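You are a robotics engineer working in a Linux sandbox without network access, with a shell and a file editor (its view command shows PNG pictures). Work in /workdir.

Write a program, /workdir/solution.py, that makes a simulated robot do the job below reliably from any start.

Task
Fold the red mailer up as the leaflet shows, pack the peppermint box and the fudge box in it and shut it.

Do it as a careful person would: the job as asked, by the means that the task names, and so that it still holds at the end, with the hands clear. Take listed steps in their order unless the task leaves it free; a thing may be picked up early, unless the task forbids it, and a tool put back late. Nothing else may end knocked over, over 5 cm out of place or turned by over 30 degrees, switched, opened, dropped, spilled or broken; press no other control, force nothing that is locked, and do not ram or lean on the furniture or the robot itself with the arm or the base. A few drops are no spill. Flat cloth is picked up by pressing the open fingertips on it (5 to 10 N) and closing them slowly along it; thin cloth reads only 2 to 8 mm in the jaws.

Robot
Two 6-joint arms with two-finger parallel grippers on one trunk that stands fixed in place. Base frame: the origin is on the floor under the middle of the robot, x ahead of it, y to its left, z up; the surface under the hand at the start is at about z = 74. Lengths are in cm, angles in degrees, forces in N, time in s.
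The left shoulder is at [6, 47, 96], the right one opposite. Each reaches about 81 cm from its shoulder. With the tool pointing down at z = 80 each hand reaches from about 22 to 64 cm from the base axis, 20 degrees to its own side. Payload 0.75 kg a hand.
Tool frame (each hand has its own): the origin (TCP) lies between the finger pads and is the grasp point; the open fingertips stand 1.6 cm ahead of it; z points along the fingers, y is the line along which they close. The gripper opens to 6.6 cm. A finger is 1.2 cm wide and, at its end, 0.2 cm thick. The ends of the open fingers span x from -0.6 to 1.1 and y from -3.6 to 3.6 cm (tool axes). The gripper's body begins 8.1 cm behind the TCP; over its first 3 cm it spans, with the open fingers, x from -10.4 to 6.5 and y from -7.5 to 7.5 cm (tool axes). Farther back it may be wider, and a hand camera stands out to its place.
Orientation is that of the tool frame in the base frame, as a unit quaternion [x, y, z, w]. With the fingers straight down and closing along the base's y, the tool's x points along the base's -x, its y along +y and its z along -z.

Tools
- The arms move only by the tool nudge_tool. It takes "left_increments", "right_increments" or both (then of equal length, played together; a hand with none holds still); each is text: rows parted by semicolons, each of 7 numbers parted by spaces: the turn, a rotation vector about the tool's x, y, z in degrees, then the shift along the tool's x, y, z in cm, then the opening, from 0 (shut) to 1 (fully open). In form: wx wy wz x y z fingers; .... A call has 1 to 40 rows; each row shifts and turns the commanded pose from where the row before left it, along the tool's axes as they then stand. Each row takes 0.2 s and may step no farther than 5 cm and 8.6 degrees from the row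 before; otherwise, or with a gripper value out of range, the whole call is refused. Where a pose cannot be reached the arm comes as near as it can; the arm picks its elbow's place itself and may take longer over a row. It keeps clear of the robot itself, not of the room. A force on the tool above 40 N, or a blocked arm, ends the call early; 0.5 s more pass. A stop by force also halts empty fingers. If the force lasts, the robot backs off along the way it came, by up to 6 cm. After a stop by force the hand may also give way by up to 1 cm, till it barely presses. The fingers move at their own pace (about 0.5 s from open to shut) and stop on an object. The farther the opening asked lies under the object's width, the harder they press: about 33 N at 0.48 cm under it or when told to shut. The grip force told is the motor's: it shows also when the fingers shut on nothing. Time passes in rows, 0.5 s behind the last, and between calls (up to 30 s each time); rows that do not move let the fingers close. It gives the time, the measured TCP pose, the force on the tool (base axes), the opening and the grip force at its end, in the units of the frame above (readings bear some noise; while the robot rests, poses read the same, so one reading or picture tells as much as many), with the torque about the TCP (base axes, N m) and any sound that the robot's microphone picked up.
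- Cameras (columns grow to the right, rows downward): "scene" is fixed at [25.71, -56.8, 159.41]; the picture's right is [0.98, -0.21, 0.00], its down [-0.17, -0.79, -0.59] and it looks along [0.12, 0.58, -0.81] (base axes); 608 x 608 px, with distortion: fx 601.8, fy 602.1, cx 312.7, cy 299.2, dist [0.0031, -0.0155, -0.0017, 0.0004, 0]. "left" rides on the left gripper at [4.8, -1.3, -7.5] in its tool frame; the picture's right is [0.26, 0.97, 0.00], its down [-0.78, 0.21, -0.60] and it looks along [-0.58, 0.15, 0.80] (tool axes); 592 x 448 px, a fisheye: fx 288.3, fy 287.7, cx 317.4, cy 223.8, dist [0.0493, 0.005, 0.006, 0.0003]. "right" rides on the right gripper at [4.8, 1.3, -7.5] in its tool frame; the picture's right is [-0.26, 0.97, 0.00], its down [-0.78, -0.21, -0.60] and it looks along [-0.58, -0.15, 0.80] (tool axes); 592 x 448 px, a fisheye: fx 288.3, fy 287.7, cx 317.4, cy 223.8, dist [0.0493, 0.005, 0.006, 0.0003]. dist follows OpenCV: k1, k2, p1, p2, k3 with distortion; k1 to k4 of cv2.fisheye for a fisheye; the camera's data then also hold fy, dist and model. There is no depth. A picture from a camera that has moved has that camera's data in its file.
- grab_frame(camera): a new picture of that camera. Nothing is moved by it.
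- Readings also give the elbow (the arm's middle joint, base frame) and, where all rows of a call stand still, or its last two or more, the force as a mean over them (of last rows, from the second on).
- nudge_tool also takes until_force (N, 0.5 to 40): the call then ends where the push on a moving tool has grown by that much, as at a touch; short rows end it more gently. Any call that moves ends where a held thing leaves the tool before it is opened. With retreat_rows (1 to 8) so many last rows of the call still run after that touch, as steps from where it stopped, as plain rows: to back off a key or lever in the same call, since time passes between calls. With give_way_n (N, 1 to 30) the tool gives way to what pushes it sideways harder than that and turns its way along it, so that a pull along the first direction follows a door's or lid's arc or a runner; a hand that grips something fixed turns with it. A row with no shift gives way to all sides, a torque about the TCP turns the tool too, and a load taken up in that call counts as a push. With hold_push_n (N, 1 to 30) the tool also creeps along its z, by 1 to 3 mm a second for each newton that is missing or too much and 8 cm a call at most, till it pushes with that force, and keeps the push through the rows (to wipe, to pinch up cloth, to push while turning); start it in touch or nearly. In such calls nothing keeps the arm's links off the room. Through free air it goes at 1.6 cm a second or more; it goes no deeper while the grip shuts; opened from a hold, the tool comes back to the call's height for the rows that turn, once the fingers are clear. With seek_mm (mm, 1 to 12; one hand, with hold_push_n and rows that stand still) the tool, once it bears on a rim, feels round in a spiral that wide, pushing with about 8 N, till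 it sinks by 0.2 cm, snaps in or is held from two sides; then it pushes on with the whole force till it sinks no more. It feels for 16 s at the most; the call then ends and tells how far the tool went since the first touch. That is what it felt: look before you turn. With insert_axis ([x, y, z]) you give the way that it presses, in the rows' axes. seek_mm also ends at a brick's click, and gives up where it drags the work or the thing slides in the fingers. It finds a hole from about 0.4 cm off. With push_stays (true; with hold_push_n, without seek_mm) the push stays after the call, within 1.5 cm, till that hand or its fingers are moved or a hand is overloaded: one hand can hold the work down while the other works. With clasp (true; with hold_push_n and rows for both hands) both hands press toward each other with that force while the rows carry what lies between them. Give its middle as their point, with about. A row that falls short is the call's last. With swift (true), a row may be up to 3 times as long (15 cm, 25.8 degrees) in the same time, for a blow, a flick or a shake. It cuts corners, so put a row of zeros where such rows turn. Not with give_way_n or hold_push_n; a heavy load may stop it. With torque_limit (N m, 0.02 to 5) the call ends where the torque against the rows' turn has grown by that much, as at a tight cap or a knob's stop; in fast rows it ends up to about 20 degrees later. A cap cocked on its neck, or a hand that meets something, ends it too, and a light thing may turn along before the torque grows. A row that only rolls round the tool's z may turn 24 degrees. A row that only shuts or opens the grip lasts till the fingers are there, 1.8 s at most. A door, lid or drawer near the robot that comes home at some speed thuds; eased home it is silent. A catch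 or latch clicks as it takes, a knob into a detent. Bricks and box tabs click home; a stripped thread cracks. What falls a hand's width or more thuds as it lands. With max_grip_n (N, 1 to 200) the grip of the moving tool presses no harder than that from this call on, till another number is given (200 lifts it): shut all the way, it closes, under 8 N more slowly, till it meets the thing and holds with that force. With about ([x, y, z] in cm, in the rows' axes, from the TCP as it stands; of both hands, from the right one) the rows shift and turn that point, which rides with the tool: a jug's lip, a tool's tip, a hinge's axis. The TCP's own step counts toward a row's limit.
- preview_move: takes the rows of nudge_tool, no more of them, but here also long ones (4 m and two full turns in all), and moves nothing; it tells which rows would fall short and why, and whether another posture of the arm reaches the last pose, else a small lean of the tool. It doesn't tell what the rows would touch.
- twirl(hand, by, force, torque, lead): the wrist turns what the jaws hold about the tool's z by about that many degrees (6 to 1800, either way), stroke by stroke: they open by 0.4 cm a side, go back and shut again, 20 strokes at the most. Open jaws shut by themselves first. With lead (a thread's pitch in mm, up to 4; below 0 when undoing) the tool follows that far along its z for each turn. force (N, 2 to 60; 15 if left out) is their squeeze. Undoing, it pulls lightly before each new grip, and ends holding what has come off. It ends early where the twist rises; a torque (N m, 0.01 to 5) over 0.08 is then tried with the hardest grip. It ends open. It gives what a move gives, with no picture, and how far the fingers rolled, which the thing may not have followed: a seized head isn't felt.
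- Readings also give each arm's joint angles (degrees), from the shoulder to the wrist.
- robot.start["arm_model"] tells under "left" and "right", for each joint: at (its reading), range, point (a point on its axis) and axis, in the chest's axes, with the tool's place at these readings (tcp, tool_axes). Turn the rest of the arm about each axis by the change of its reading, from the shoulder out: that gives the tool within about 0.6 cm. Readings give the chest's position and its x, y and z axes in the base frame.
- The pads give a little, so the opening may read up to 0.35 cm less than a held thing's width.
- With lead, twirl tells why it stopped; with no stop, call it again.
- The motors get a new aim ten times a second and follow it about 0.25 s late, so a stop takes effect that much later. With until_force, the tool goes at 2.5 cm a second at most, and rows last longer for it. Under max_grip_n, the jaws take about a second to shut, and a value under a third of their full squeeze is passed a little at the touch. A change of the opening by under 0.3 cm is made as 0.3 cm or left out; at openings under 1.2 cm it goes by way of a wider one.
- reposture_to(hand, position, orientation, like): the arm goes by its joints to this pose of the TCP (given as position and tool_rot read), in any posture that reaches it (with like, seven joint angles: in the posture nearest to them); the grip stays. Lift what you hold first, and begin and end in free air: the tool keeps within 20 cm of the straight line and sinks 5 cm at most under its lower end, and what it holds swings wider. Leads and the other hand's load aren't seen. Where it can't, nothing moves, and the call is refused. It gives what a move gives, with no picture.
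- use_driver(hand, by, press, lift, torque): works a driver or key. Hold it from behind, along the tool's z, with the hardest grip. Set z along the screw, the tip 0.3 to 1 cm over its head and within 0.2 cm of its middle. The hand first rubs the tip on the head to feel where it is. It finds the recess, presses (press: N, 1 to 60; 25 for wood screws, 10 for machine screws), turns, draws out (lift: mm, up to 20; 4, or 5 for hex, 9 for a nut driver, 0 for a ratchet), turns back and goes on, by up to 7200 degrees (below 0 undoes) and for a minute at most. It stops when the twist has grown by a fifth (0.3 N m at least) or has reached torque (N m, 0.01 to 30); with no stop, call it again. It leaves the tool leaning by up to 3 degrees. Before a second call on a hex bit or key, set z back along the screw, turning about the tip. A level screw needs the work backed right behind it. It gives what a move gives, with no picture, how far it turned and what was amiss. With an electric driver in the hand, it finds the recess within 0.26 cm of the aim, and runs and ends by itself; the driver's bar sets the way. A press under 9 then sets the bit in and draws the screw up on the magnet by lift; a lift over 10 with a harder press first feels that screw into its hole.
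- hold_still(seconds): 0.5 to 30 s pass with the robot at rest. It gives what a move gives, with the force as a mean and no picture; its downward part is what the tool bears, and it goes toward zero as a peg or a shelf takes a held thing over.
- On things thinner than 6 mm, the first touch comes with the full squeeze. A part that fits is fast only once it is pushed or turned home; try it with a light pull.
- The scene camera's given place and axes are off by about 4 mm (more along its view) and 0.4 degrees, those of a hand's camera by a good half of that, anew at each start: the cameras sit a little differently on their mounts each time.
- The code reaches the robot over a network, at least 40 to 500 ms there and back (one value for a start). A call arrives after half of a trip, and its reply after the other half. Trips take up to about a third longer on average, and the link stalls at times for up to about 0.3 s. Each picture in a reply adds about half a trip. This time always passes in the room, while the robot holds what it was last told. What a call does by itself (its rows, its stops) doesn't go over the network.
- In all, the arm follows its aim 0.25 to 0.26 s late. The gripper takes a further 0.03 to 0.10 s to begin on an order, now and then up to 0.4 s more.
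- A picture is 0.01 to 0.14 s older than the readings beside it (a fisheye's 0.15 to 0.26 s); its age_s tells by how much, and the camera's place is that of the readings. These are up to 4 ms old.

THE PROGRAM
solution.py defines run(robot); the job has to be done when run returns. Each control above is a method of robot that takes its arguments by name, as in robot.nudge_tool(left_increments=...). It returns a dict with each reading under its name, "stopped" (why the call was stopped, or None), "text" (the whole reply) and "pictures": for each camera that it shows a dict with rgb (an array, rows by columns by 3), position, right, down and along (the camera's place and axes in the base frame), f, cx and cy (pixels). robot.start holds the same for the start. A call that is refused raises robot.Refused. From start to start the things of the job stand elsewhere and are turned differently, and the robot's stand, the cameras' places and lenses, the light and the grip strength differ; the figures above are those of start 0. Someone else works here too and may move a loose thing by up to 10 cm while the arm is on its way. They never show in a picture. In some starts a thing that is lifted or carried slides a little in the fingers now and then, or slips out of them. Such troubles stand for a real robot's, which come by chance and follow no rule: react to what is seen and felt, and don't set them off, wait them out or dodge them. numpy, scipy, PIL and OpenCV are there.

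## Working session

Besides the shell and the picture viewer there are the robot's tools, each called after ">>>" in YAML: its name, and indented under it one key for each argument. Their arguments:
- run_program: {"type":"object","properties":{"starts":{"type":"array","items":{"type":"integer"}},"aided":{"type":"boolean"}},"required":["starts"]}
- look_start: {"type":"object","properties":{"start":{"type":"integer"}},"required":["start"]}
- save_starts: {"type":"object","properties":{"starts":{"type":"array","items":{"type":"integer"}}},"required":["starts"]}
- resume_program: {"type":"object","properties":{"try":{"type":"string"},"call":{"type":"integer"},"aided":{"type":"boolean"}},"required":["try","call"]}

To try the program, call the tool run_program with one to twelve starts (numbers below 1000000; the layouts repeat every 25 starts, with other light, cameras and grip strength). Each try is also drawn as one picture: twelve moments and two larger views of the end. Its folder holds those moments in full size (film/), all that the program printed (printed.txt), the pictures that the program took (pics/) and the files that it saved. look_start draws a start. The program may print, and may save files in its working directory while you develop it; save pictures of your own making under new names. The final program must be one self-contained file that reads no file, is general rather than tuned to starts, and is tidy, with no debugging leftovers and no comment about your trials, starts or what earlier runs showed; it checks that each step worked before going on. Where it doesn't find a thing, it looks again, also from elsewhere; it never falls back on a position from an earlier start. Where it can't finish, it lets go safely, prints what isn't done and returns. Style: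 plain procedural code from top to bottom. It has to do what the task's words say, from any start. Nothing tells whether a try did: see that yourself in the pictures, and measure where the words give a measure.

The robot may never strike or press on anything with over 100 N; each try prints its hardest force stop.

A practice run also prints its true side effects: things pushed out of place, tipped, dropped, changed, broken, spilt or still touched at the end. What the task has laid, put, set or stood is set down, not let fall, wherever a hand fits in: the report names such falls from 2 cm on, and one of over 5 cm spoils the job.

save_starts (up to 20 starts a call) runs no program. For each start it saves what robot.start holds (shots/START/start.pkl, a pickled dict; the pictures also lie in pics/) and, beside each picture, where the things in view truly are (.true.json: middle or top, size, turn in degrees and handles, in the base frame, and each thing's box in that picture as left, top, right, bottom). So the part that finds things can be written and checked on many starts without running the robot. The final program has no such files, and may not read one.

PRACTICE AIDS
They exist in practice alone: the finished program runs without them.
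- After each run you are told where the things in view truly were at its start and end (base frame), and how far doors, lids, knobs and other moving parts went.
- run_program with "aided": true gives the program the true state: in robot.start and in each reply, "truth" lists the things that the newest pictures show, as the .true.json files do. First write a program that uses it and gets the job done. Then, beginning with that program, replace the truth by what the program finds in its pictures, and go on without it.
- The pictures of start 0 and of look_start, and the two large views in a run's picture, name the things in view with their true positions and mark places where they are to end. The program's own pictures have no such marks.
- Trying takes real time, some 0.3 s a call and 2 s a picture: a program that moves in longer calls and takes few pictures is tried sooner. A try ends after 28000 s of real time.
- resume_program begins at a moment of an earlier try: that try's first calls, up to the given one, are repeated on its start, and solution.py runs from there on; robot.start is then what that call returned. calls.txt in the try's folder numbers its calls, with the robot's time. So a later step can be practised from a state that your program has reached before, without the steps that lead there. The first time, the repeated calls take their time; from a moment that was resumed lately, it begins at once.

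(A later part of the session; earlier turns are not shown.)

```bash
cd /workdir; cat > geo.py <<'E'
import json,pickle,numpy as np
from collections import defaultdict
acc=defaultdict(list)
for i in range(25):
    T={}
    for c in ['scene','left','right']:
        for t in json.load(open(f'shots/{i}/pics/000_{c}.true.json'))['things']: T[t['name']]=t
    m=T['red mailer']; c=np.array(m['centre'][:2])
    # refine the yaw from pivots
    if 'red mailer left inner wall' in T and 'red mailer right inner wall' in T:
        v=np.array(T['red mailer left inner wall']['handles'][0][:2])-np.array(T['red mailer right inner wall']['handles'][0][:2]); v/=np.linalg.norm(v)
        u=np.array([v[1],-v[0]])
    else: continue
    for n,t in T.items():
        if n.startswith('red mailer'):
            for k in ['centre','pivot','top']:
                if k in t:
                    p=np.array(t[k][:2])-c; acc[n,k].append([p@u,p@v,t[k][2]])
            if 'handles' in t:
                p=np.array(t['handles'][0][:2])-c; acc[n,'h'].append([p@u,p@v,t['handles'][0][2]])
            if 'shut_open' in t: acc[n,'so'].append(t['shut_open']+[t['now']])
for k in sorted(acc): print(k,len(acc[k]),np.round(np.mean(acc[k],0),2),np.round(np.std(acc[k],0),2))
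E
python3 geo.py
cat > rect.py <<'E'
import json,pickle,numpy as np,cv2,sys
def proj(cam,P):
    R=np.array([cam['right'],cam['down'],cam['along']]);q=(P-np.array(cam['position']))@R.T
    x=q[...,0]/q[...,2];y=q[...,1]/q[...,2];d=cam['dist']
    if cam['model']=='fisheye':
        r=np.hypot(q[...,0],q[...,1])+1e-9;th=np.arctan2(r,q[...,2]);td=th*(1+d[0]*th**2+d[1]*th**4+d[2]*th**6+d[3]*th**8)
        x=q[...,0]/r*td;y=q[...,1]/r*td
    else:
        r2=x*x+y*y;k=1+d[0]*r2+d[1]*r2**2+d[4]*r2**3
        x,y=x*k+2*d[2]*x*y+d[3]*(r2+2*x*x),y*k+d[2]*(r2+2*y*y)+2*d[3]*x*y
    return np.stack([cam['f']*x+cam['cx'],cam['fy']*y+cam['cy']],-1)
if __name__=='__main__':
    i=7
    d=pickle.load(open(f'shots/{i}/start.pkl','rb'));cam=d['pictures']['scene']
    T={t['name']:t for t in json.load(open(f'shots/{i}/pics/000_scene.true.json'))['things']}
    c=np.array(T['red mailer']['centre']);c[2]=74.3
    v=np.array(T['red mailer left inner wall']['handles'][0])-np.array(T['red mailer right inner wall']['handles'][0]); v/=np.linalg.norm(v);u=np.array([v[1],-v[0],0])
    s=28
    U,V=np.meshgrid(np.arange(32,-14,-1/s),np.arange(26,-26,-1/s),indexing='ij')
    uv=proj(cam,c+U[...,None]*u+V[...,None]*v).astype(np.float32)
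    im=cv2.remap(cam['rgb'][...,::-1],uv[...,0],uv[...,1],cv2.INTER_CUBIC)
    for a in range(-10,32,5): cv2.line(im,(0,int((32-a)*s)),(25,int((32-a)*s)),(0,0,0)); cv2.putText(im,str(a),(28,int((32-a)*s)),0,.5,(0,0,0))
    for a in range(-25,26,5): cv2.line(im,(int((26-a)*s),0),(int((26-a)*s),25),(0,0,0)); cv2.putText(im,str(a),(int((26-a)*s),40),0,.5,(0,0,0))
    cv2.imwrite('pics/rect.png',im)
E
python3 rect.py
```

```text
('red mailer', 'centre') 20 [ 0.   0.  74.1] [0. 0. 0.]
('red mailer back wall', 'centre') 18 [ 8.82  0.   74.1 ] [0.03 0.04 0.  ]
('red mailer back wall', 'pivot') 18 [ 5.65  0.   74.1 ] [0.04 0.04 0.  ]
('red mailer back wall', 'so') 18 [90.  0.  0.] [0. 0. 0.]
('red mailer front wall', 'centre') 13 [-8.78e+00  1.00e-02  7.41e+01] [0.04 0.04 0.  ]
('red mailer front wall', 'pivot') 13 [-5.66  0.   74.1 ] [0.04 0.05 0.  ]
('red mailer front wall', 'so') 13 [90.  0.  0.] [0. 0. 0.]
('red mailer inside', 'top') 20 [ 4.00e-01 -1.00e-02  7.43e+01] [0.03 0.05 0.  ]
('red mailer left back ear', 'centre') 17 [ 8.68 12.   74.1 ] [0.04 0.03 0.  ]
('red mailer left back ear', 'h') 17 [ 8.29 13.94 74.1 ] [0.05 0.02 0.  ]
('red mailer left back ear', 'pivot') 17 [ 8.89  9.49 74.1 ] [0.03 0.03 0.  ]
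('red mailer left back ear', 'so') 17 [90.  0.  0.] [0. 0. 0.]
('red mailer left front ear', 'centre') 15 [-8.66 12.   74.1 ] [0.03 0.03 0.  ]
('red mailer left front ear', 'h') 15 [-8.26 13.94 74.1 ] [0.04 0.03 0.  ]
('red mailer left front ear', 'pivot') 15 [-8.87  9.49 74.1 ] [0.04 0.04 0.  ]
('red mailer left front ear', 'so') 15 [90.  0.  0.] [0. 0. 0.]
('red mailer left inner wall', 'centre') 20 [ 0.  19.9 74.1] [0.05 0.05 0.  ]
('red mailer left inner wall', 'h') 20 [ 0.   22.23 74.1 ] [0.04 0.04 0.  ]
('red mailer left inner wall', 'pivot') 20 [2.00e-02 1.68e+01 7.41e+01] [0.04 0.04 0.  ]
('red mailer left inner wall', 'so') 20 [90.  0.  0.] [0. 0. 0.]
('red mailer left lid wing', 'centre') 11 [17.51 11.01 74.1 ] [0.04 0.04 0.  ]
('red mailer left lid wing', 'h') 11 [18.63 13.28 74.1 ] [0.04 0.04 0.  ]
('red mailer left lid wing', 'pivot') 11 [17.29  8.68 74.1 ] [0.05 0.04 0.  ]
('red mailer left lid wing', 'so') 11 [90.  0.  0.] [0. 0. 0.]
('red mailer left outer wall', 'centre') 20 [ 0.  13.  74.1] [0.04 0.04 0.  ]
('red mailer left outer wall', 'pivot') 20 [3.00e-02 9.82e+00 7.41e+01] [0.04 0.04 0.  ]
('red mailer left outer wall', 'so') 20 [90.  0.  0.] [0. 0. 0.]
('red mailer left wall top', 'centre') 20 [ 0.   16.48 74.1 ] [0.05 0.04 0.  ]
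('red mailer left wall top', 'pivot') 20 [ 0.   16.13 74.1 ] [0.04 0.03 0.  ]
('red mailer left wall top', 'so') 20 [90.  0.  0.] [0. 0. 0.]
('red mailer lid', 'centre') 6 [ 1.747e+01 -2.000e-02  7.410e+01] [0.04 0.04 0.  ]
('red mailer lid', 'pivot') 6 [ 1.196e+01 -2.000e-02  7.410e+01] [0.05 0.03 0.  ]
('red mailer lid', 'so') 6 [90.  0.  0.] [0. 0. 0.]
('red mailer right back ear', 'centre') 18 [  8.67 -11.99  74.1 ] [0.05 0.04 0.  ]
('red mailer right back ear', 'h') 18 [  8.28 -13.95  74.1 ] [0.04 0.03 0.  ]
('red mailer right back ear', 'pivot') 18 [ 8.87 -9.48 74.1 ] [0.03 0.04 0.  ]
('red mailer right back ear', 'so') 18 [90.  0.  0.] [0. 0. 0.]
('red mailer right front ear', 'centre') 15 [ -8.66 -12.    74.1 ] [0.03 0.04 0.  ]
('red mailer right front ear', 'h') 15 [ -8.29 -13.94  74.1 ] [0.03 0.04 0.  ]
('red mailer right front ear', 'pivot') 15 [-8.86 -9.47 74.1 ] [0.04 0.04 0.  ]
('red mailer right front ear', 'so') 15 [90.  0.  0.] [0. 0. 0.]
('red mailer right inner wall', 'centre') 20 [  0.   -19.92  74.1 ] [0.04 0.04 0.  ]
('red mailer right inner wall', 'h') 20 [  0.   -22.24  74.1 ] [0.04 0.03 0.  ]
('red mailer right inner wall', 'pivot') 20 [-1.000e-02 -1.681e+01  7.410e+01] [0.03 0.04 0.  ]
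('red mailer right inner wall', 'so') 20 [90.  0.  0.] [0. 0. 0.]
('red mailer right lid wing', 'centre') 7 [ 17.49 -11.02  74.1 ] [0.03 0.05 0.  ]
('red mailer right lid wing', 'h') 7 [ 18.63 -13.31  74.1 ] [0.04 0.05 0.  ]
('red mailer right lid wing', 'pivot') 7 [17.3  -8.72 74.1 ] [0.04 0.03 0.  ]
('red mailer right lid wing', 'so') 7 [90.  0.  0.] [0. 0. 0.]
('red mailer right outer wall', 'centre') 20 [-1.00e-02 -1.30e+01  7.41e+01] [0.05 0.05 0.  ]
('red mailer right outer wall', 'pivot') 20 [ 1.00e-02 -9.84e+00  7.41e+01] [0.03 0.04 0.  ]
('red mailer right outer wall', 'so') 20 [90.  0.  0.] [0. 0. 0.]
('red mailer right wall top', 'centre') 20 [ -0.   -16.49  74.1 ] [0.04 0.04 0.  ]
('red mailer right wall top', 'pivot') 20 [ -0.   -16.13  74.1 ] [0.03 0.04 0.  ]
('red mailer right wall top', 'so') 20 [90.  0.  0.] [0. 0. 0.]
```

View /workdir/pics/rect.png

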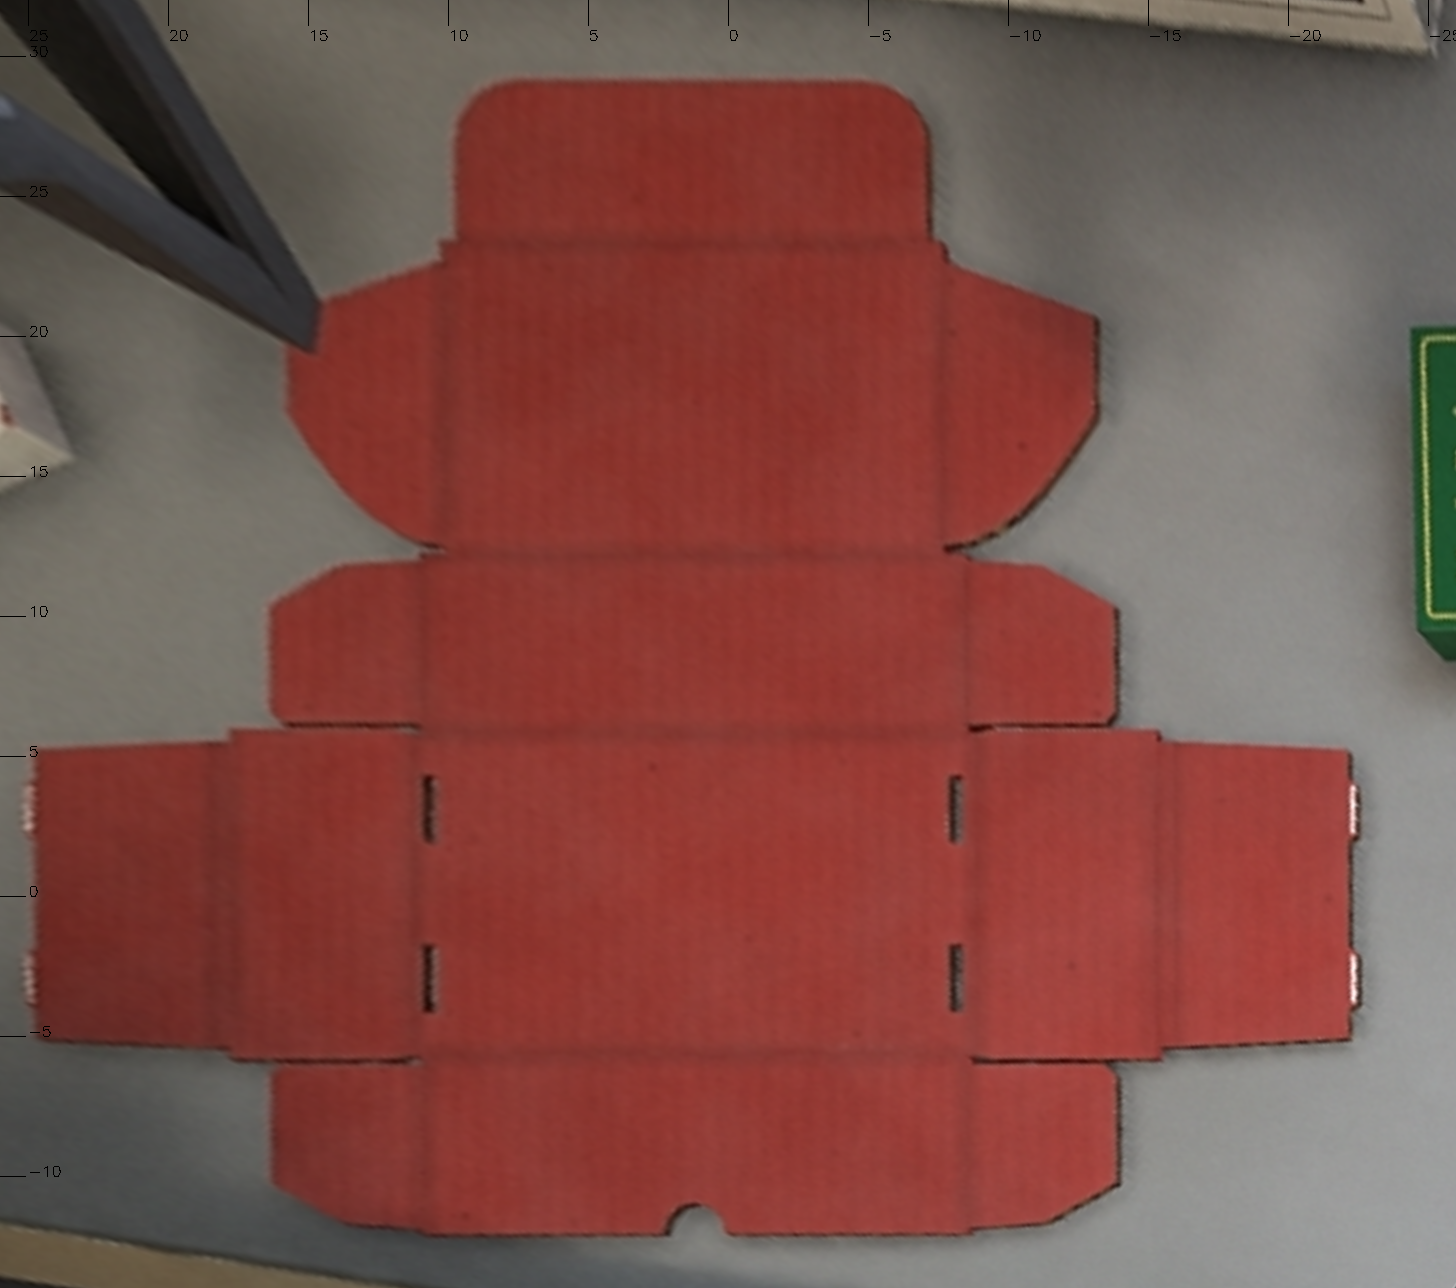

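```bash
cd /workdir; cat > solution.py <<'E'
import numpy as np, os, time
def show(r):
    print({k:v for k,v in r.items() if k not in('pictures','text','truth','arm_model')}, list(r.get('pictures',{}).keys()), len(r.get('truth',[])))
def run(robot):
    print(os.getcwd(), os.listdir('.'), os.path.exists('/workdir/geo.py'))
    print([a for a in dir(robot) if not a.startswith('_')])
    print(robot.start.keys())
    r=robot.nudge_tool(left_increments="0 0 0 0 0 0 1"); print(r['text']); show(r)
    r=robot.nudge_tool(left_increments="0 0 0 0 0 0 1"); print(r['left_position'], r['clock'])
    for i in range(3):
        r=robot.nudge_tool(left_increments="0 0 0 0 4 0 1;0 0 0 0 4 0 1"); print(r['left_position'],r['left_tool_rot'], r['left_wrist_force'],r['clock'])
    for i in range(3):
        r=robot.nudge_tool(left_increments="0 0 0 0 0 4 1"); print(r['left_position'],r['left_tool_rot'],r['left_wrist_force'], r['clock'])
    for i in range(6):
        r=robot.nudge_tool(left_increments="0 0 0 0 0 -0.2 1"); print(r['left_position'],r['left_tool_rot'],r['left_wrist_force'], r['clock'])
    for i in range(6):
        r=robot.nudge_tool(left_increments="0 0 0 0 -0.2 0 1"); print(r['left_position'],r['left_tool_rot'],r['left_wrist_force'], r['clock'])
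    r=robot.hold_still(seconds=1); print(r['text']); show(r)
    r=robot.grab_frame(camera='left'); print(r['text']); show(r); print(r.get('truth'))
    r=robot.preview_move(left_increments="0 0 0 0 60 0 1"); print(r['text']); show(r)
E
```

```text
(no output)
```

>>> run_program:
  starts: [0]
  aided: true

```text
start 0: the program ran to its end; ended at 23 s after 23 calls; force stops 0; side effects: none; picture: runs/003_start0/film.png
truly, at the start (base frame, cm): red mailer middle [31.7, -3.4, 74.1], turned -98.0 degrees; peppermint box middle [57.1, 24.1, 74.8], turned 10.0 degrees; red mailer inside top [32.1, -3.4, 74.3], turned -98.0 degrees; fudge box middle [39.4, -33.9, 74.9], turned 30.0 degrees; red mailer right outer wall middle [29.8, -16.2, 74.1], turned to -0.0 degrees (shut 90.0, open 0.0); red mailer right wall top middle [29.3, -19.7, 74.1], turned to 0.0 degrees (shut 90.0, open 0.0); red mailer right back ear middle [38.5, -16.5, 74.1], turned to 0.0 degrees (shut 90.0, open 0.0); red mailer right inner wall middle [28.8, -23.1, 74.1], turned to 0.0 degrees (shut 90.0, open 0.0); red mailer right front ear middle [21.4, -14.0, 74.1], turned to -0.0 degrees (shut 90.0, open 0.0); red mailer back wall middle [40.4, -4.6, 74.1], turned to -0.0 degrees (shut 90.0, open 0.0); red mailer left front ear middle [24.8, 9.7, 74.1], turned to -0.0 degrees (shut 90.0, open 0.0); red mailer left outer wall middle [33.5, 9.5, 74.1], turned to -0.0 degrees (shut 90.0, open 0.0); red mailer front wall middle [23.0, -2.1, 74.1], turned to 0.0 degrees (shut 90.0, open 0.0); red mailer right lid wing middle [47.4, -16.8, 74.1], turned to 0.0 degrees (shut 90.0, open 0.0); red mailer left wall top middle [34.0, 12.9, 74.1], turned to 0.0 degrees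 (shut 90.0, open 0.0); red mailer left inner wall middle [34.5, 16.3, 74.1], turned to 0.0 degrees (shut 90.0, open 0.0)
truly, at the end (base frame, cm): red mailer middle [31.7, -3.4, 74.1], turned -98.0 degrees; peppermint box middle [57.1, 24.1, 74.8], turned 10.0 degrees; red mailer inside top [32.1, -3.4, 74.3], turned -98.0 degrees; fudge box middle [39.4, -33.9, 74.9], turned 30.0 degrees; red mailer left inner wall middle [34.5, 16.3, 74.1], turned to 0.0 degrees (shut 90.0, open 0.0); red mailer left wall top middle [34.0, 12.9, 74.1], turned to 0.0 degrees (shut 90.0, open 0.0); red mailer left front ear middle [24.8, 9.7, 74.1], turned to -0.0 degrees (shut 90.0, open 0.0); red mailer right outer wall middle [29.8, -16.2, 74.1], turned to -0.0 degrees (shut 90.0, open 0.0); red mailer left outer wall middle [33.5, 9.5, 74.1], turned to -0.0 degrees (shut 90.0, open 0.0); red mailer right wall top middle [29.3, -19.7, 74.1], turned to 0.0 degrees (shut 90.0, open 0.0); red mailer right back ear middle [38.5, -16.5, 74.1], turned to 0.0 degrees (shut 90.0, open 0.0); red mailer right inner wall middle [28.8, -23.1, 74.1], turned to 0.0 degrees (shut 90.0, open 0.0); red mailer right front ear middle [21.4, -14.0, 74.1], turned to -0.0 degrees (shut 90.0, open 0.0); red mailer back wall middle [40.4, -4.6, 74.1], turned to -0.0 degrees (shut 90.0, open 0.0); red mailer front wall middle [23.0, -2.1, 74.1], turned to 0.0 degrees (shut 90.0, open 0.0); red mailer right lid wing middle [47.4, -16.8, 74.1], turned to 0.0 degrees (shut 90.0, open 0.0)
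truly, parts that move: red mailer right outer wall turns from 90 (shut) to 0 (open) degrees: -0 at the start, -0 to -0 on the way, -0 at the end; red mailer right wall top turns from 90 (shut) to 0 (open) degrees: 0 at the start, 0 to 0 on the way, 0 at the end; red mailer right back ear turns from 90 (shut) to 0 (open) degrees: 0 at the start, 0 to 0 on the way, 0 at the end; red mailer right inner wall turns from 90 (shut) to 0 (open) degrees: 0 at the start, 0 to 0 on the way, 0 at the end; red mailer right front ear turns from 90 (shut) to 0 (open) degrees: -0 at the start, -0 to -0 on the way, -0 at the end; red mailer back wall turns from 90 (shut) to 0 (open) degrees: -0 at the start, -0 to -0 on the way, -0 at the end; red mailer left front ear turns from 90 (shut) to 0 (open) degrees: -0 at the start, -0 to -0 on the way, -0 at the end; red mailer left outer wall turns from 90 (shut) to 0 (open) degrees: -0 at the start, -0 to -0 on the way, -0 at the end
'foot_top_z': [74.0, 75.8]}, {'name': 'red mailer left inner wall', 'centre': [34.5, 16.3, 74.1], 'handles': [[34.8, 18.6, 74.1]], 'moves': 'turns', 'axis': [0.99, -0.14, 0.0], 'pivot': [34.1, 13.3, 74.1], 'now': 0.0, 'shut_open': [90.0, 0.0]}, {'name': 'red mailer left wall top', 'centre': [34.0, 12.9, 74.1], 'moves': 'turns', 'axis': [0.99, -0.14, 0.0], 'pivot': [34.0, 12.6, 74.1], 'now': 0.0, 'shut_open': [90.0, 0.0]}, {'name': 'red mailer left front ear', 'centre': [24.8, 9.7, 74.1], 'handles': [[25.5, 11.6, 74.1]], 'moves': 'turns', 'axis': [0.99, -0.14, 0.0], 'pivot': [24.2, 7.3, 74.1], 'now': -0.0, 'shut_open': [90.0, 0.0]}, {'name': 'red mailer right outer wall', 'centre': [29.8, -16.2, 74.1], 'moves': 'turns', 'axis': [-0.99, 0.14, 0.0], 'pivot': [30.3, -13.1, 74.1], 'now': -0.0, 'shut_open': [90.0, 0.0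]}, {'name': 'red mailer left outer wall', 'centre': [33.5, 9.5, 74.1], 'moves': 'turns', 'axis': [0.99, -0.14, 0.0], 'pivot': [33.1, 6.4, 74.1], 'now': -0.0, 'shut_open': [90.0, 0.0]}, {'name': 'red mailer right wall top', 'centre': [29.3, -19.7, 74.1], 'moves': 'turns', 'axis': [-0.99, 0.14, 0.0], 'pivot': [29.4, -19.3, 74.1], 'now': 0.0, 'shut_open': [90.0, 0.0]}, {'name': 'red mailer right back ear', 'centre': [38.5, -16.5, 74.1], 'handles': [[37.9, -18.4, 74.1]], 'moves': 'turns', 'axis': [-0.99, 0.14, 0.0], 'pivot': [39.1, -14.0, 74.1], 'now': 0.0, 'shut_open': [90.0, 0.0]}, {'name': 'red mailer right inner wall', 'centre': [28.8, -23.1, 74.1], 'handles': [[28.5, -25.4, 74.1]], 'moves': 'turns', 'axis': [-0.99, 0.14, 0.0], 'pivot': [29.3, -20.0, 74.1], 'now': 0.0, 'shut_open': [90.0, 0.0]}, {'name': 'red mailer right front ear', 'centre': [21.4, -14.0, 74.1], 'handles': [[21.5, -16.0, 74.1]], 'moves': 'turns', 'axis': [-0.99, 0.14, 0.0], 'pivot': [21.5, -11.5, 74.1], 'now': -0.0, 'shut_open': [90.0, 0.0]}, {'name': 'red mailer back wall', 'centre': [40.4, -4.6, 74.1], 'moves': 'turns', 'axis': [-0.14, -0.99, 0.0], 'pivot': [37.3, -4.2, 74.1], 'now': -0.0, 'shut_open': [90.0, 0.0]}, {'name': 'red mailer front wall', 'centre': [23.0, -2.1, 74.1], 'moves': 'turns', 'axis': [0.14, 0.99, 0.0], 'pivot': [26.1, -2.6, 74.1], 'now': 0.0, 'shut_open': [90.0, 0.0]}, {'name': 'red mailer right lid wing', 'centre': [47.4, -16.8, 74.1], 'handles': [[48.2, -19.2, 74.1]], 'moves': 'turns', 'axis': [-0.99, 0.14, 0.0], 'pivot': [47.5, -14.5, 74.1], 'now': 0.0, 'shut_open': [90.0, 0.0]}]
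every row is in reach
{'stopped': None, 'every row is in reach': ''} [] 16
```

```bash
cd /workdir; ls runs/003_start0 runs/003_start0/*/ | head -40; cut -c1-330 runs/003_start0/printed.txt | grep -v "^right_\|^chest"; head -5 runs/003_start0/calls.txt
```

```text
runs/003_start0:
calls.txt
film
film.png
pics
printed.txt
solution.py

runs/003_start0/film/:
00_0s.png
01_0s.png
02_6s.png
03_6s.png
04_11s.png
05_11s.png
06_16s.png
07_16s.png
08_22s.png
09_22s.png
10_23s.png
11_23s.png

runs/003_start0/pics/:
000_left.json
000_left.png
000_right.json
000_right.png
000_scene.json
000_scene.png
026_left.json
026_left.png
/workdir/runs/003_start0 ['.link', 'solution.py', 'printed.txt', 'pics'] True
['Refused', 'start']
dict_keys(['stopped', 'text', 'clock', 'left_position', 'left_tool_rot', 'left_wrist_force', 'left_ft_torque', 'left_width', 'left_grip_force', 'left_joint angles', 'left_elbow', 'right_position', 'right_tool_rot', 'right_wrist_force', 'right_ft_torque', 'right_width', 'right_grip_force', 'right_joint angles', 'right_elbow', 'ch
clock: 0.9
left_position: [28.36, 6.38, 106.91]
left_tool_rot: [0.001, 1.0, 0.006, -0.003]
left_wrist_force: [4.5, -7.8, 4.4]
left_mean force: [4.26, -7.13, 5.11]
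left_ft_torque: [0.19, 0.19, 0.02]
left_width: 6.6
left_grip_force: 0.1
left_joint angles: [61.2, 22.9, 0.0, 56.4, 0.0, 101.5, 61.1]
left_elbow: [14.29, 32.0, 121.29]
left joints allow a turn about the tool's z of: [230.0, -110.0]
{'stopped': None, 'clock': 0.9, 'left_position': [28.36, 6.38, 106.91], 'left_tool_rot': [0.001, 1.0, 0.006, -0.003], 'left_wrist_force': [4.5, -7.8, 4.4], 'left_mean force': [4.26, -7.13, 5.11], 'left_ft_torque': [0.19, 0.19, 0.02], 'left_width': 6.6, 'left_grip_force': 0.1, 'left_joint angles': [61.2, 22.9, 0.0, 56.4, 0.0, 101
[28.35, 6.38, 106.9] 1.9
[28.41, 14.04, 106.59] [0.001, 1.0, 0.011, -0.007] [7.8, -13.1, 7.0] 3.0
[28.58, 22.19, 106.9] [0.001, 1.0, 0.007, -0.006] [8.9, -9.2, 6.2] 4.4
[28.61, 30.25, 107.11] [0.001, 1.0, 0.004, -0.005] [7.8, -6.1, 6.2] 5.6
[28.47, 30.5, 103.48] [0.001, 1.0, 0.003, -0.004] [6.7, -5.9, 5.1] 6.6
[28.34, 30.6, 99.96] [0.001, 1.0, -0.003, 0.002] [-0.3, -0.9, 5.8] 7.6
[28.35, 30.56, 95.92] [0.001, 1.0, -0.003, 0.004] [1.6, 0.0, 5.3] 8.6
[28.3, 30.58, 95.77] [0.001, 1.0, -0.003, 0.004] [0.5, 0.6, 1.7] 9.6
[28.26, 30.61, 95.77] [0.001, 1.0, -0.002, 0.002] [-5.1, 3.5, -3.0] 10.6
[28.19, 30.68, 95.79] [0.001, 1.0, 0.0, 0.0] [-6.9, 5.9, -5.6] 11.7
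[28.15, 30.72, 95.85] [0.001, 1.0, 0.001, -0.003] [-6.6, 4.4, -6.5] 12.7
[28.15, 30.71, 95.97] [0.001, 1.0, 0.002, -0.004] [-4.6, 4.2, -5.6] 13.7
[28.15, 30.69, 96.16] [0.001, 1.0, 0.002, -0.004] [-4.3, 4.0, -6.6] 14.7
[28.21, 30.59, 96.27] [0.001, 1.0, 0.002, -0.003] [-5.7, 5.3, -5.0] 15.7
[28.18, 30.3, 96.4] [0.0, 1.0, 0.0, -0.001] [-6.8, 6.3, -4.7] 16.6
[28.19, 30.16, 96.48] [0.001, 1.0, -0.001, 0.0] [-6.8, 6.6, -3.8] 17.6
[28.1, 29.93, 96.48] [0.001, 1.0, 0.0, 0.0] [-7.3, 6.8, -3.1] 18.6
[28.22, 29.75, 96.5] [0.001, 1.0, -0.001, 0.0] [-7.6, 7.3, -4.1] 19.5
[28.18, 29.51, 96.53] [0.001, 1.0, -0.001, 0.0] [-7.3, 7.1, -4.2] 20.5
clock: 22.2
left_position: [28.21, 29.47, 96.56]
left_tool_rot: [0.001, 1.0, -0.001, 0.001]
left_wrist_force: [-6.4, 6.6, -4.1]
left_mean force: [-6.87, 6.8, -3.91]
left_ft_torque: [-0.14, -0.25, -0.07]
left_width: 6.6
left_grip_force: 0.0
left_joint angles: [38.2, -11.2, 0.0, 120.8, 0.1, 70.3, 38.1]
left_elbow: [6.0, 46.98, 126.6]
{'stopped': None, 'clock': 22.2, 'left_position': [28.21, 29.47, 96.56], 'left_tool_rot': [0.001, 1.0, -0.001, 0.001], 'left_wrist_force': [-6.4, 6.6, -4.1], 'left_mean force': [-6.87, 6.8, -3.91], 'left_ft_torque': [-0.14, -0.25, -0.07], 'left_width': 6.6, 'left_grip_force': 0.0, 'left_joint angles': [38.2, -11.2, 0.0, 120.8, 0
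taken
{'stopped': None, 'taken': ''} ['left'] 16
[{'name': 'red mailer', 'centre': [31.7, -3.4, 74.1], 'size': [19.6, 11.3, 0.3], 'yaw': -98.0, 'tilt': 0, 'foot_top_z': [74.0, 74.3]}, {'name': 'peppermint box', 'centre': [57.1, 24.1, 74.8], 'size': [13.5, 4.8, 1.7], 'yaw': 10.0, 'tilt': 0, 'foot_top_z': [74.0, 75.7]}, {'name': 'red mailer inside', 'top': [32.1, -3.4, 74.3], 's
every row is in reach
{'stopped': None, 'every row is in reach': ''} [] 16
1 0.9 s nudge_tool
2 1.9 s nudge_tool
3 3.0 s nudge_tool
4 4.4 s nudge_tool
5 5.6 s nudge_tool
```

```bash
cd /workdir
cat > lib0.py <<'E'
import numpy as np, cv2, pickle, time
from scipy.spatial.transform import Rotation as Rot, Slerp
HANDS=('left','right')
S={'cmd':{}, 'open':{}, 'last':None}
def pose(r,h): return np.array(r[h+'_position'],float), Rot.from_quat(r[h+'_tool_rot']).as_matrix()
def init(robot):
    S['robot']=robot; S['last']=dict(robot.start)
    for h in HANDS: S['cmd'][h]=pose(robot.start,h); S['open'][h]=1.0
def unit(v): v=np.array(v,float); return v/np.linalg.norm(v)
def frame(z,y):
    z=unit(z); y=np.array(y,float); y=unit(y-z*(y@z)); return np.stack([np.cross(y,z),y,z],1)
def move(step=2.5,turn=7.5,**kw):
    goals={h:kw.pop(h) for h in HANDS if h in kw}
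    n=1
    for h,g in goals.items():
        p0,R0=S['cmd'][h]
        n=max(n,int(np.ceil(np.linalg.norm(g[0]-p0)/step)),int(np.ceil(np.degrees(Rot.from_matrix(R0.T@g[1]).magnitude())/turn)))
    rows={}
    for h,g in goals.items():
        p0,R0=S['cmd'][h]; w=Rot.from_matrix(R0.T@g[1]).as_rotvec()/n; d=(np.array(g[0])-p0)/n
        o=g[2] if len(g)>2 else S['open'][h]; R=R0; rows[h]=[]
        for i in range(n):
            rows[h].append(' '.join('%.4f'%a for a in [*np.degrees(w),*(R.T@d),o])); R=R@Rot.from_rotvec(w).as_matrix()
        S['cmd'][h]=(np.array(g[0],float),g[1]); S['open'][h]=o
    for i in range(0,n,40):
        r=S['robot'].nudge_tool(**{h+'_increments':';'.join(rows[h][i:i+40]) for h in rows},**kw)
        S['last'].update(r)
        if r['stopped']: print('STOP',r['stopped'])
    return r
def grab(c):
    r=S['robot'].grab_frame(camera=c); S['truth']=r.get('truth'); return r['pictures'][c]
E
cat lib0.py > solution.py; cat >> solution.py <<'E'
def run(robot):
    init(robot)
    D=frame([0,0,-1],[0,1,0])
    A=np.array
    move(left=(A([35,15,100.]),D),right=(A([35,-20,100.]),D))
    # right camera looks at the left fingers
    cz=unit([-0.58,-0.15,0.8])
    Rr=frame([0,1,-0.9],[-1,0,0])
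    print(Rr@cz, Rr[:,0])
    for name,Rl,o in [('a',D,1),('b',D,0),('c',frame([0,0,-1],[-1,0,0]),0),('d',frame([0,0,-1],[-1,0,0]),1)]:
        r=move(left=(A([35,5,92.]),Rl,o),right=(A([35,-6,88.]),Rr,1))
        r=move(left=(A([35,5,92.]),Rl,o))
        print(name,pose(S['last'],'left'),pose(S['last'],'right'),r['left_width'])
        grab('right'); grab('left'); grab('scene')
E
```

```text
(no output)
```

>>> run_program:
  starts: [7]

```text
start 7: the program ran to its end; ended at 19 s after 21 calls; force stops 0; side effects: none; picture: runs/004_start7/film.png
truly, at the start (base frame, cm): red mailer middle [35.3, -4.2, 74.1], turned -81.0 degrees; peppermint box middle [45.3, 26.8, 74.8], turned -57.0 degrees; red mailer inside top [35.7, -4.2, 74.3], turned -81.0 degrees; fudge box middle [53.4, -30.3, 74.9], turned 10.0 degrees; red mailer right wall top middle [38.0, -20.5, 74.1], turned to 0.0 degrees (shut 90.0, open 0.0); red mailer right inner wall middle [38.6, -23.9, 74.1], turned to 0.0 degrees (shut 90.0, open 0.0); red mailer right outer wall middle [37.4, -17.1, 74.1], turned to -0.0 degrees (shut 90.0, open 0.0); red mailer right front ear middle [28.7, -17.5, 74.1], turned to -0.0 degrees (shut 90.0, open 0.0); red mailer right back ear middle [45.8, -14.7, 74.1], turned to 0.0 degrees (shut 90.0, open 0.0); red mailer left front ear middle [24.8, 6.2, 74.1], turned to -0.0 degrees (shut 90.0, open 0.0); red mailer left wall top middle [32.6, 12.0, 74.1], turned to 0.0 degrees (shut 90.0, open 0.0); red mailer left outer wall middle [33.2, 8.6, 74.1], turned to -0.0 degrees (shut 90.0, open 0.0); red mailer left inner wall middle [32.0, 15.4, 74.1], turned to 0.0 degrees (shut 90.0, open 0.0); red mailer front wall middle [26.6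, -5.7, 74.1], turned to 0.0 degrees (shut 90.0, open 0.0); red mailer left back ear middle [41.9, 9.0, 74.1], turned to 0.0 degrees (shut 90.0, open 0.0); red mailer back wall middle [44.0, -2.8, 74.1], turned to -0.0 degrees (shut 90.0, open 0.0)
truly, at the end (base frame, cm): red mailer middle [35.3, -4.2, 74.1], turned -81.0 degrees; peppermint box middle [45.3, 26.8, 74.8], turned -57.0 degrees; red mailer inside top [35.7, -4.2, 74.3], turned -81.0 degrees; fudge box middle [53.4, -30.3, 74.9], turned 10.0 degrees; red mailer front wall middle [26.6, -5.7, 74.1], turned to 0.0 degrees (shut 90.0, open 0.0); red mailer back wall middle [44.0, -2.8, 74.1], turned to -0.0 degrees (shut 90.0, open 0.0); red mailer right outer wall middle [37.4, -17.1, 74.1], turned to -0.0 degrees (shut 90.0, open 0.0); red mailer left outer wall middle [33.2, 8.6, 74.1], turned to -0.0 degrees (shut 90.0, open 0.0); red mailer right front ear middle [28.7, -17.5, 74.1], turned to -0.0 degrees (shut 90.0, open 0.0); red mailer left wall top middle [32.6, 12.0, 74.1], turned to 0.0 degrees (shut 90.0, open 0.0); red mailer left back ear middle [41.9, 9.0, 74.1], turned to 0.0 degrees (shut 90.0, open 0.0); red mailer right back ear middle [45.8, -14.7, 74.1], turned to 0.0 degrees (shut 90.0, open 0.0); red mailer right wall top middle [38.0, -20.5, 74.1], turned to 0.0 degrees (shut 90.0, open 0.0); red mailer left front ear middle [24.8, 6.2, 74.1], turned to -0.0 degrees (shut 90.0, open 0.0); red mailer left inner wall middle [32.0, 15.4, 74.1], turned to 0.0 degrees (shut 90.0, open 0.0); red mailer lid middle [52.5, -1.4, 74.1], turned to -0.0 degrees (shut 90.0, open 0.0)
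truly, parts that move: red mailer right wall top turns from 90 (shut) to 0 (open) degrees: 0 at the start, 0 to 0 on the way, 0 at the end; red mailer right inner wall turns from 90 (shut) to 0 (open) degrees: 0 at the start, 0 to 0 on the way, 0 at the end; red mailer right outer wall turns from 90 (shut) to 0 (open) degrees: -0 at the start, -0 to -0 on the way, -0 at the end; red mailer right front ear turns from 90 (shut) to 0 (open) degrees: -0 at the start, -0 to -0 on the way, -0 at the end; red mailer right back ear turns from 90 (shut) to 0 (open) degrees: 0 at the start, 0 to 0 on the way, 0 at the end; red mailer left front ear turns from 90 (shut) to 0 (open) degrees: -0 at the start, -0 to -0 on the way, -0 at the end; red mailer left wall top turns from 90 (shut) to 0 (open) degrees: 0 at the start, 0 to 0 on the way, 0 at the end; red mailer left outer wall turns from 90 (shut) to 0 (open) degrees: -0 at the start, -0 to -0 on the way, -0 at the end
[ 0.15008257  0.98317576 -0.10411846] [-0.         -0.66896473 -0.74329415]
a (array([34.97,  5.31, 92.36]), array([[-9.999980e-01,  1.999996e-03,  1.999996e-06],
       [ 1.999996e-03,  9.999960e-01,  1.999996e-03],
       [ 1.999996e-06,  1.999996e-03, -9.999980e-01]])) (array([34.88, -6.16, 88.26]), array([[ 0.00415758, -0.999974  ,  0.0058914 ],
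       [-0.67170349,  0.00157184,  0.74081844],
       [-0.74080844, -0.00703728, -0.67167949]])) 6.6
b (array([34.97,  5.23, 92.38]), array([[-9.999960e-01,  1.999996e-03,  1.999996e-03],
       [ 1.999996e-03,  9.999980e-01, -1.999996e-06],
       [-1.999996e-03,  1.999996e-06, -9.999980e-01]])) (array([34.98, -6.12, 88.32]), array([[ 4.88302748e-03, -9.99979988e-01,  4.02249395e-03],
       [-6.70315596e-01, -2.88178671e-04,  7.42076087e-01],
       [-7.42060077e-01, -6.31991835e-03, -6.70303588e-01]])) 0.0
c (array([35.02,  5.15, 92.4 ]), array([[-0.00283184, -0.999987  ,  0.00424125],
       [-0.999995  ,  0.00282583, -0.00142042],
       [ 0.00140842, -0.00424525, -0.99999   ]])) (array([35.01, -6.04, 88.35]), array([[ 5.45922383e-03, -9.99970999e-01,  5.31021772e-03],
       [-6.69357444e-01,  2.91011931e-04,  7.42940461e-01],
       [-7.42920460e-01, -7.61031202e-03, -6.69336443e-01]])) 0.0
d (array([35.03,  5.12, 92.38]), array([[-0.00283184, -0.999987  ,  0.00424125],
       [-0.999995  ,  0.00282583, -0.00142042],
       [ 0.00140842, -0.00424525, -0.99999   ]])) (array([35.03, -6.02, 88.35]), array([[ 5.45922383e-03, -9.99970999e-01,  5.31021772e-03],
       [-6.69357444e-01,  2.91011931e-04,  7.42940461e-01],
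       [-7.42920460e-01, -7.61031202e-03, -6.69336443e-01]])) 6.55
```

```bash
cd /workdir; ls runs/004_start7/pics | grep png | tr '\n' ' '; python3 -c "
import cv2,glob,numpy as np
r=sorted(glob.glob('runs/004_start7/pics/*_right.png'))[1:]
l=sorted(glob.glob('runs/004_start7/pics/*_left.png'))[1:]
g=lambda f:(255*(cv2.imread(f)/255.)**0.6).astype(np.uint8)
cv2.imwrite('pics/t.png',np.vstack([np.hstack([g(r[0]),g(r[1]),g(r[2])]),np.hstack([g(r[3]),g(l[0]),g(l[1])])]))
"
```

```text
000_left.png 000_right.png 000_scene.png 005_right.png 006_left.png 007_scene.png 010_right.png 011_left.png 012_scene.png 015_right.png 016_left.png 017_scene.png 020_right.png 021_left.png 022_scene.png 
```

View /workdir/pics/t.png

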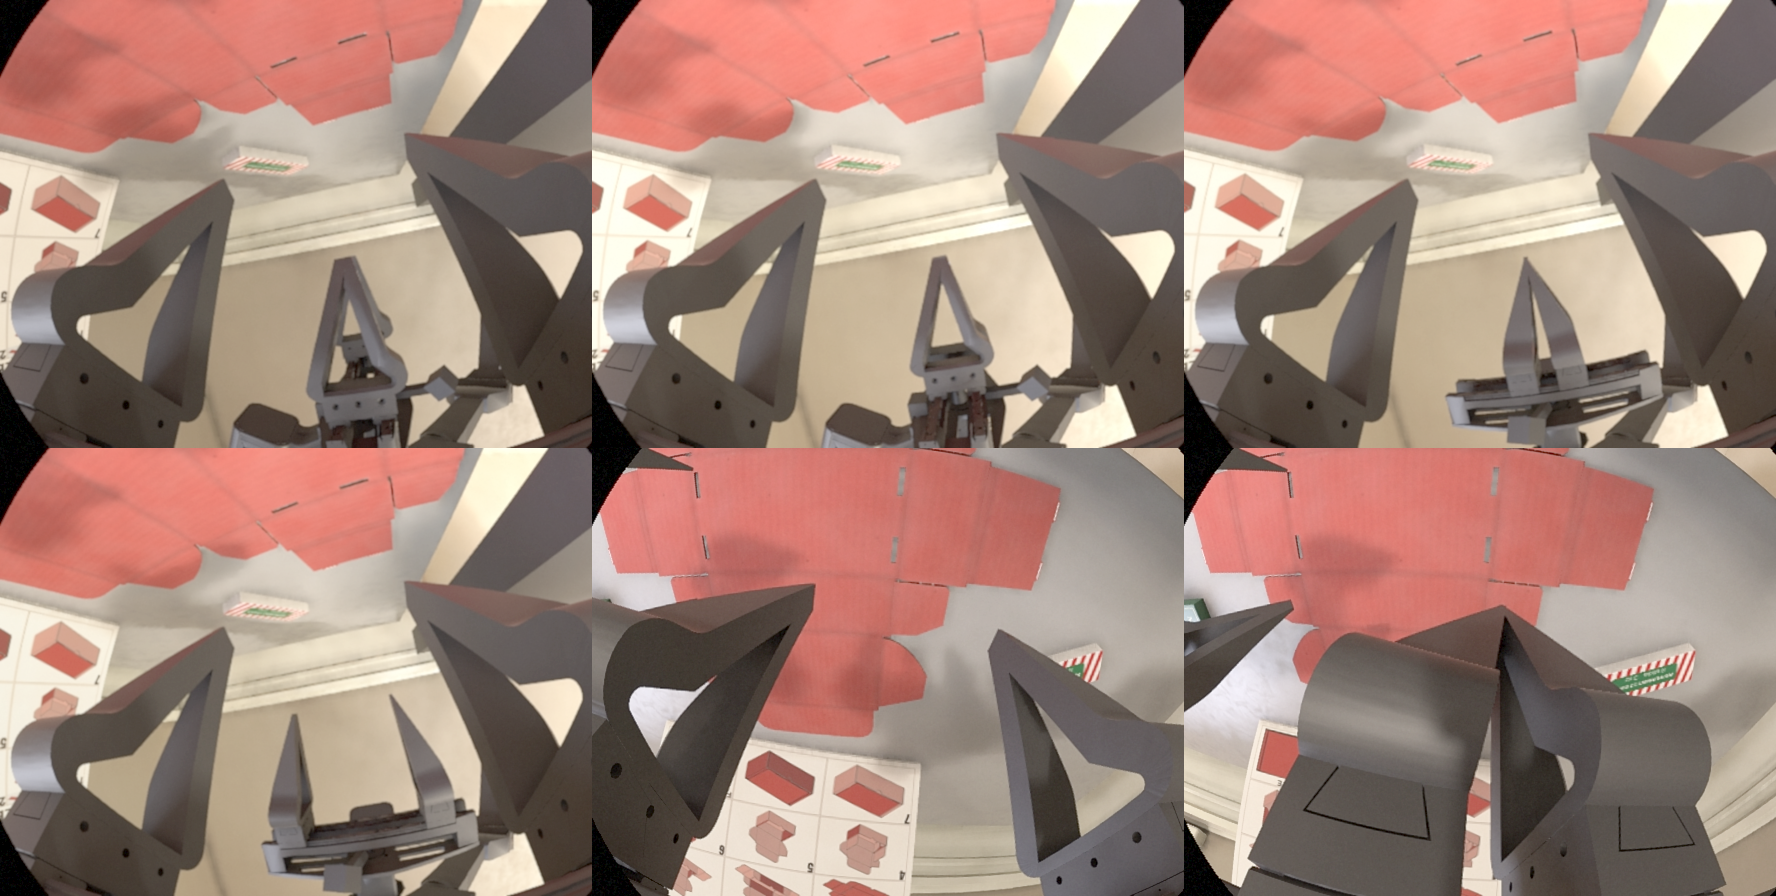

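```bash
cd /workdir; cat > t.py <<'E'
import cv2,json,numpy as np
from rect import proj
def view(n,p,ax,az):
    cam=json.load(open(f'runs/004_start7/pics/{n}_right.json')); im=cv2.imread(f'runs/004_start7/pics/{n}_right.png')
    s=26
    Z,X=np.meshgrid(np.arange(-14,4,1/s),np.arange(-11,11,1/s),indexing='ij')
    uv=proj(cam,np.array(p)+X[...,None]*np.array(ax)+Z[...,None]*np.array(az)).astype(np.float32)
    o=(255*(cv2.remap(im,uv[...,0],uv[...,1],cv2.INTER_CUBIC)/255.)**.5).astype(np.uint8)
    for a in range(-14,5,2): cv2.line(o,(0,int((a+14)*s)),(22*s,int((a+14)*s)),(0,200,0)); cv2.putText(o,str(a),(0,int((a+14)*s)),0,.4,(0,0,255))
    for a in range(-10,11,2): cv2.line(o,(int((a+11)*s),0),(int((a+11)*s),18*s),(0,200,0)); cv2.putText(o,str(a),(int((a+11)*s),18*s-3),0,.4,(0,0,255))
    return o
cv2.imwrite('pics/t.png',np.hstack([view('010',[34.97,5.23,92.38],[-1,0,0],[0,0,-1]),view('015',[35.02,5.15,92.4],[-1,0,0],[0,0,-1]),view('020',[35.02,5.15,92.4],[-1,0,0],[0,0,-1])]))
E
python3 t.py
```

```text
(no output)
```

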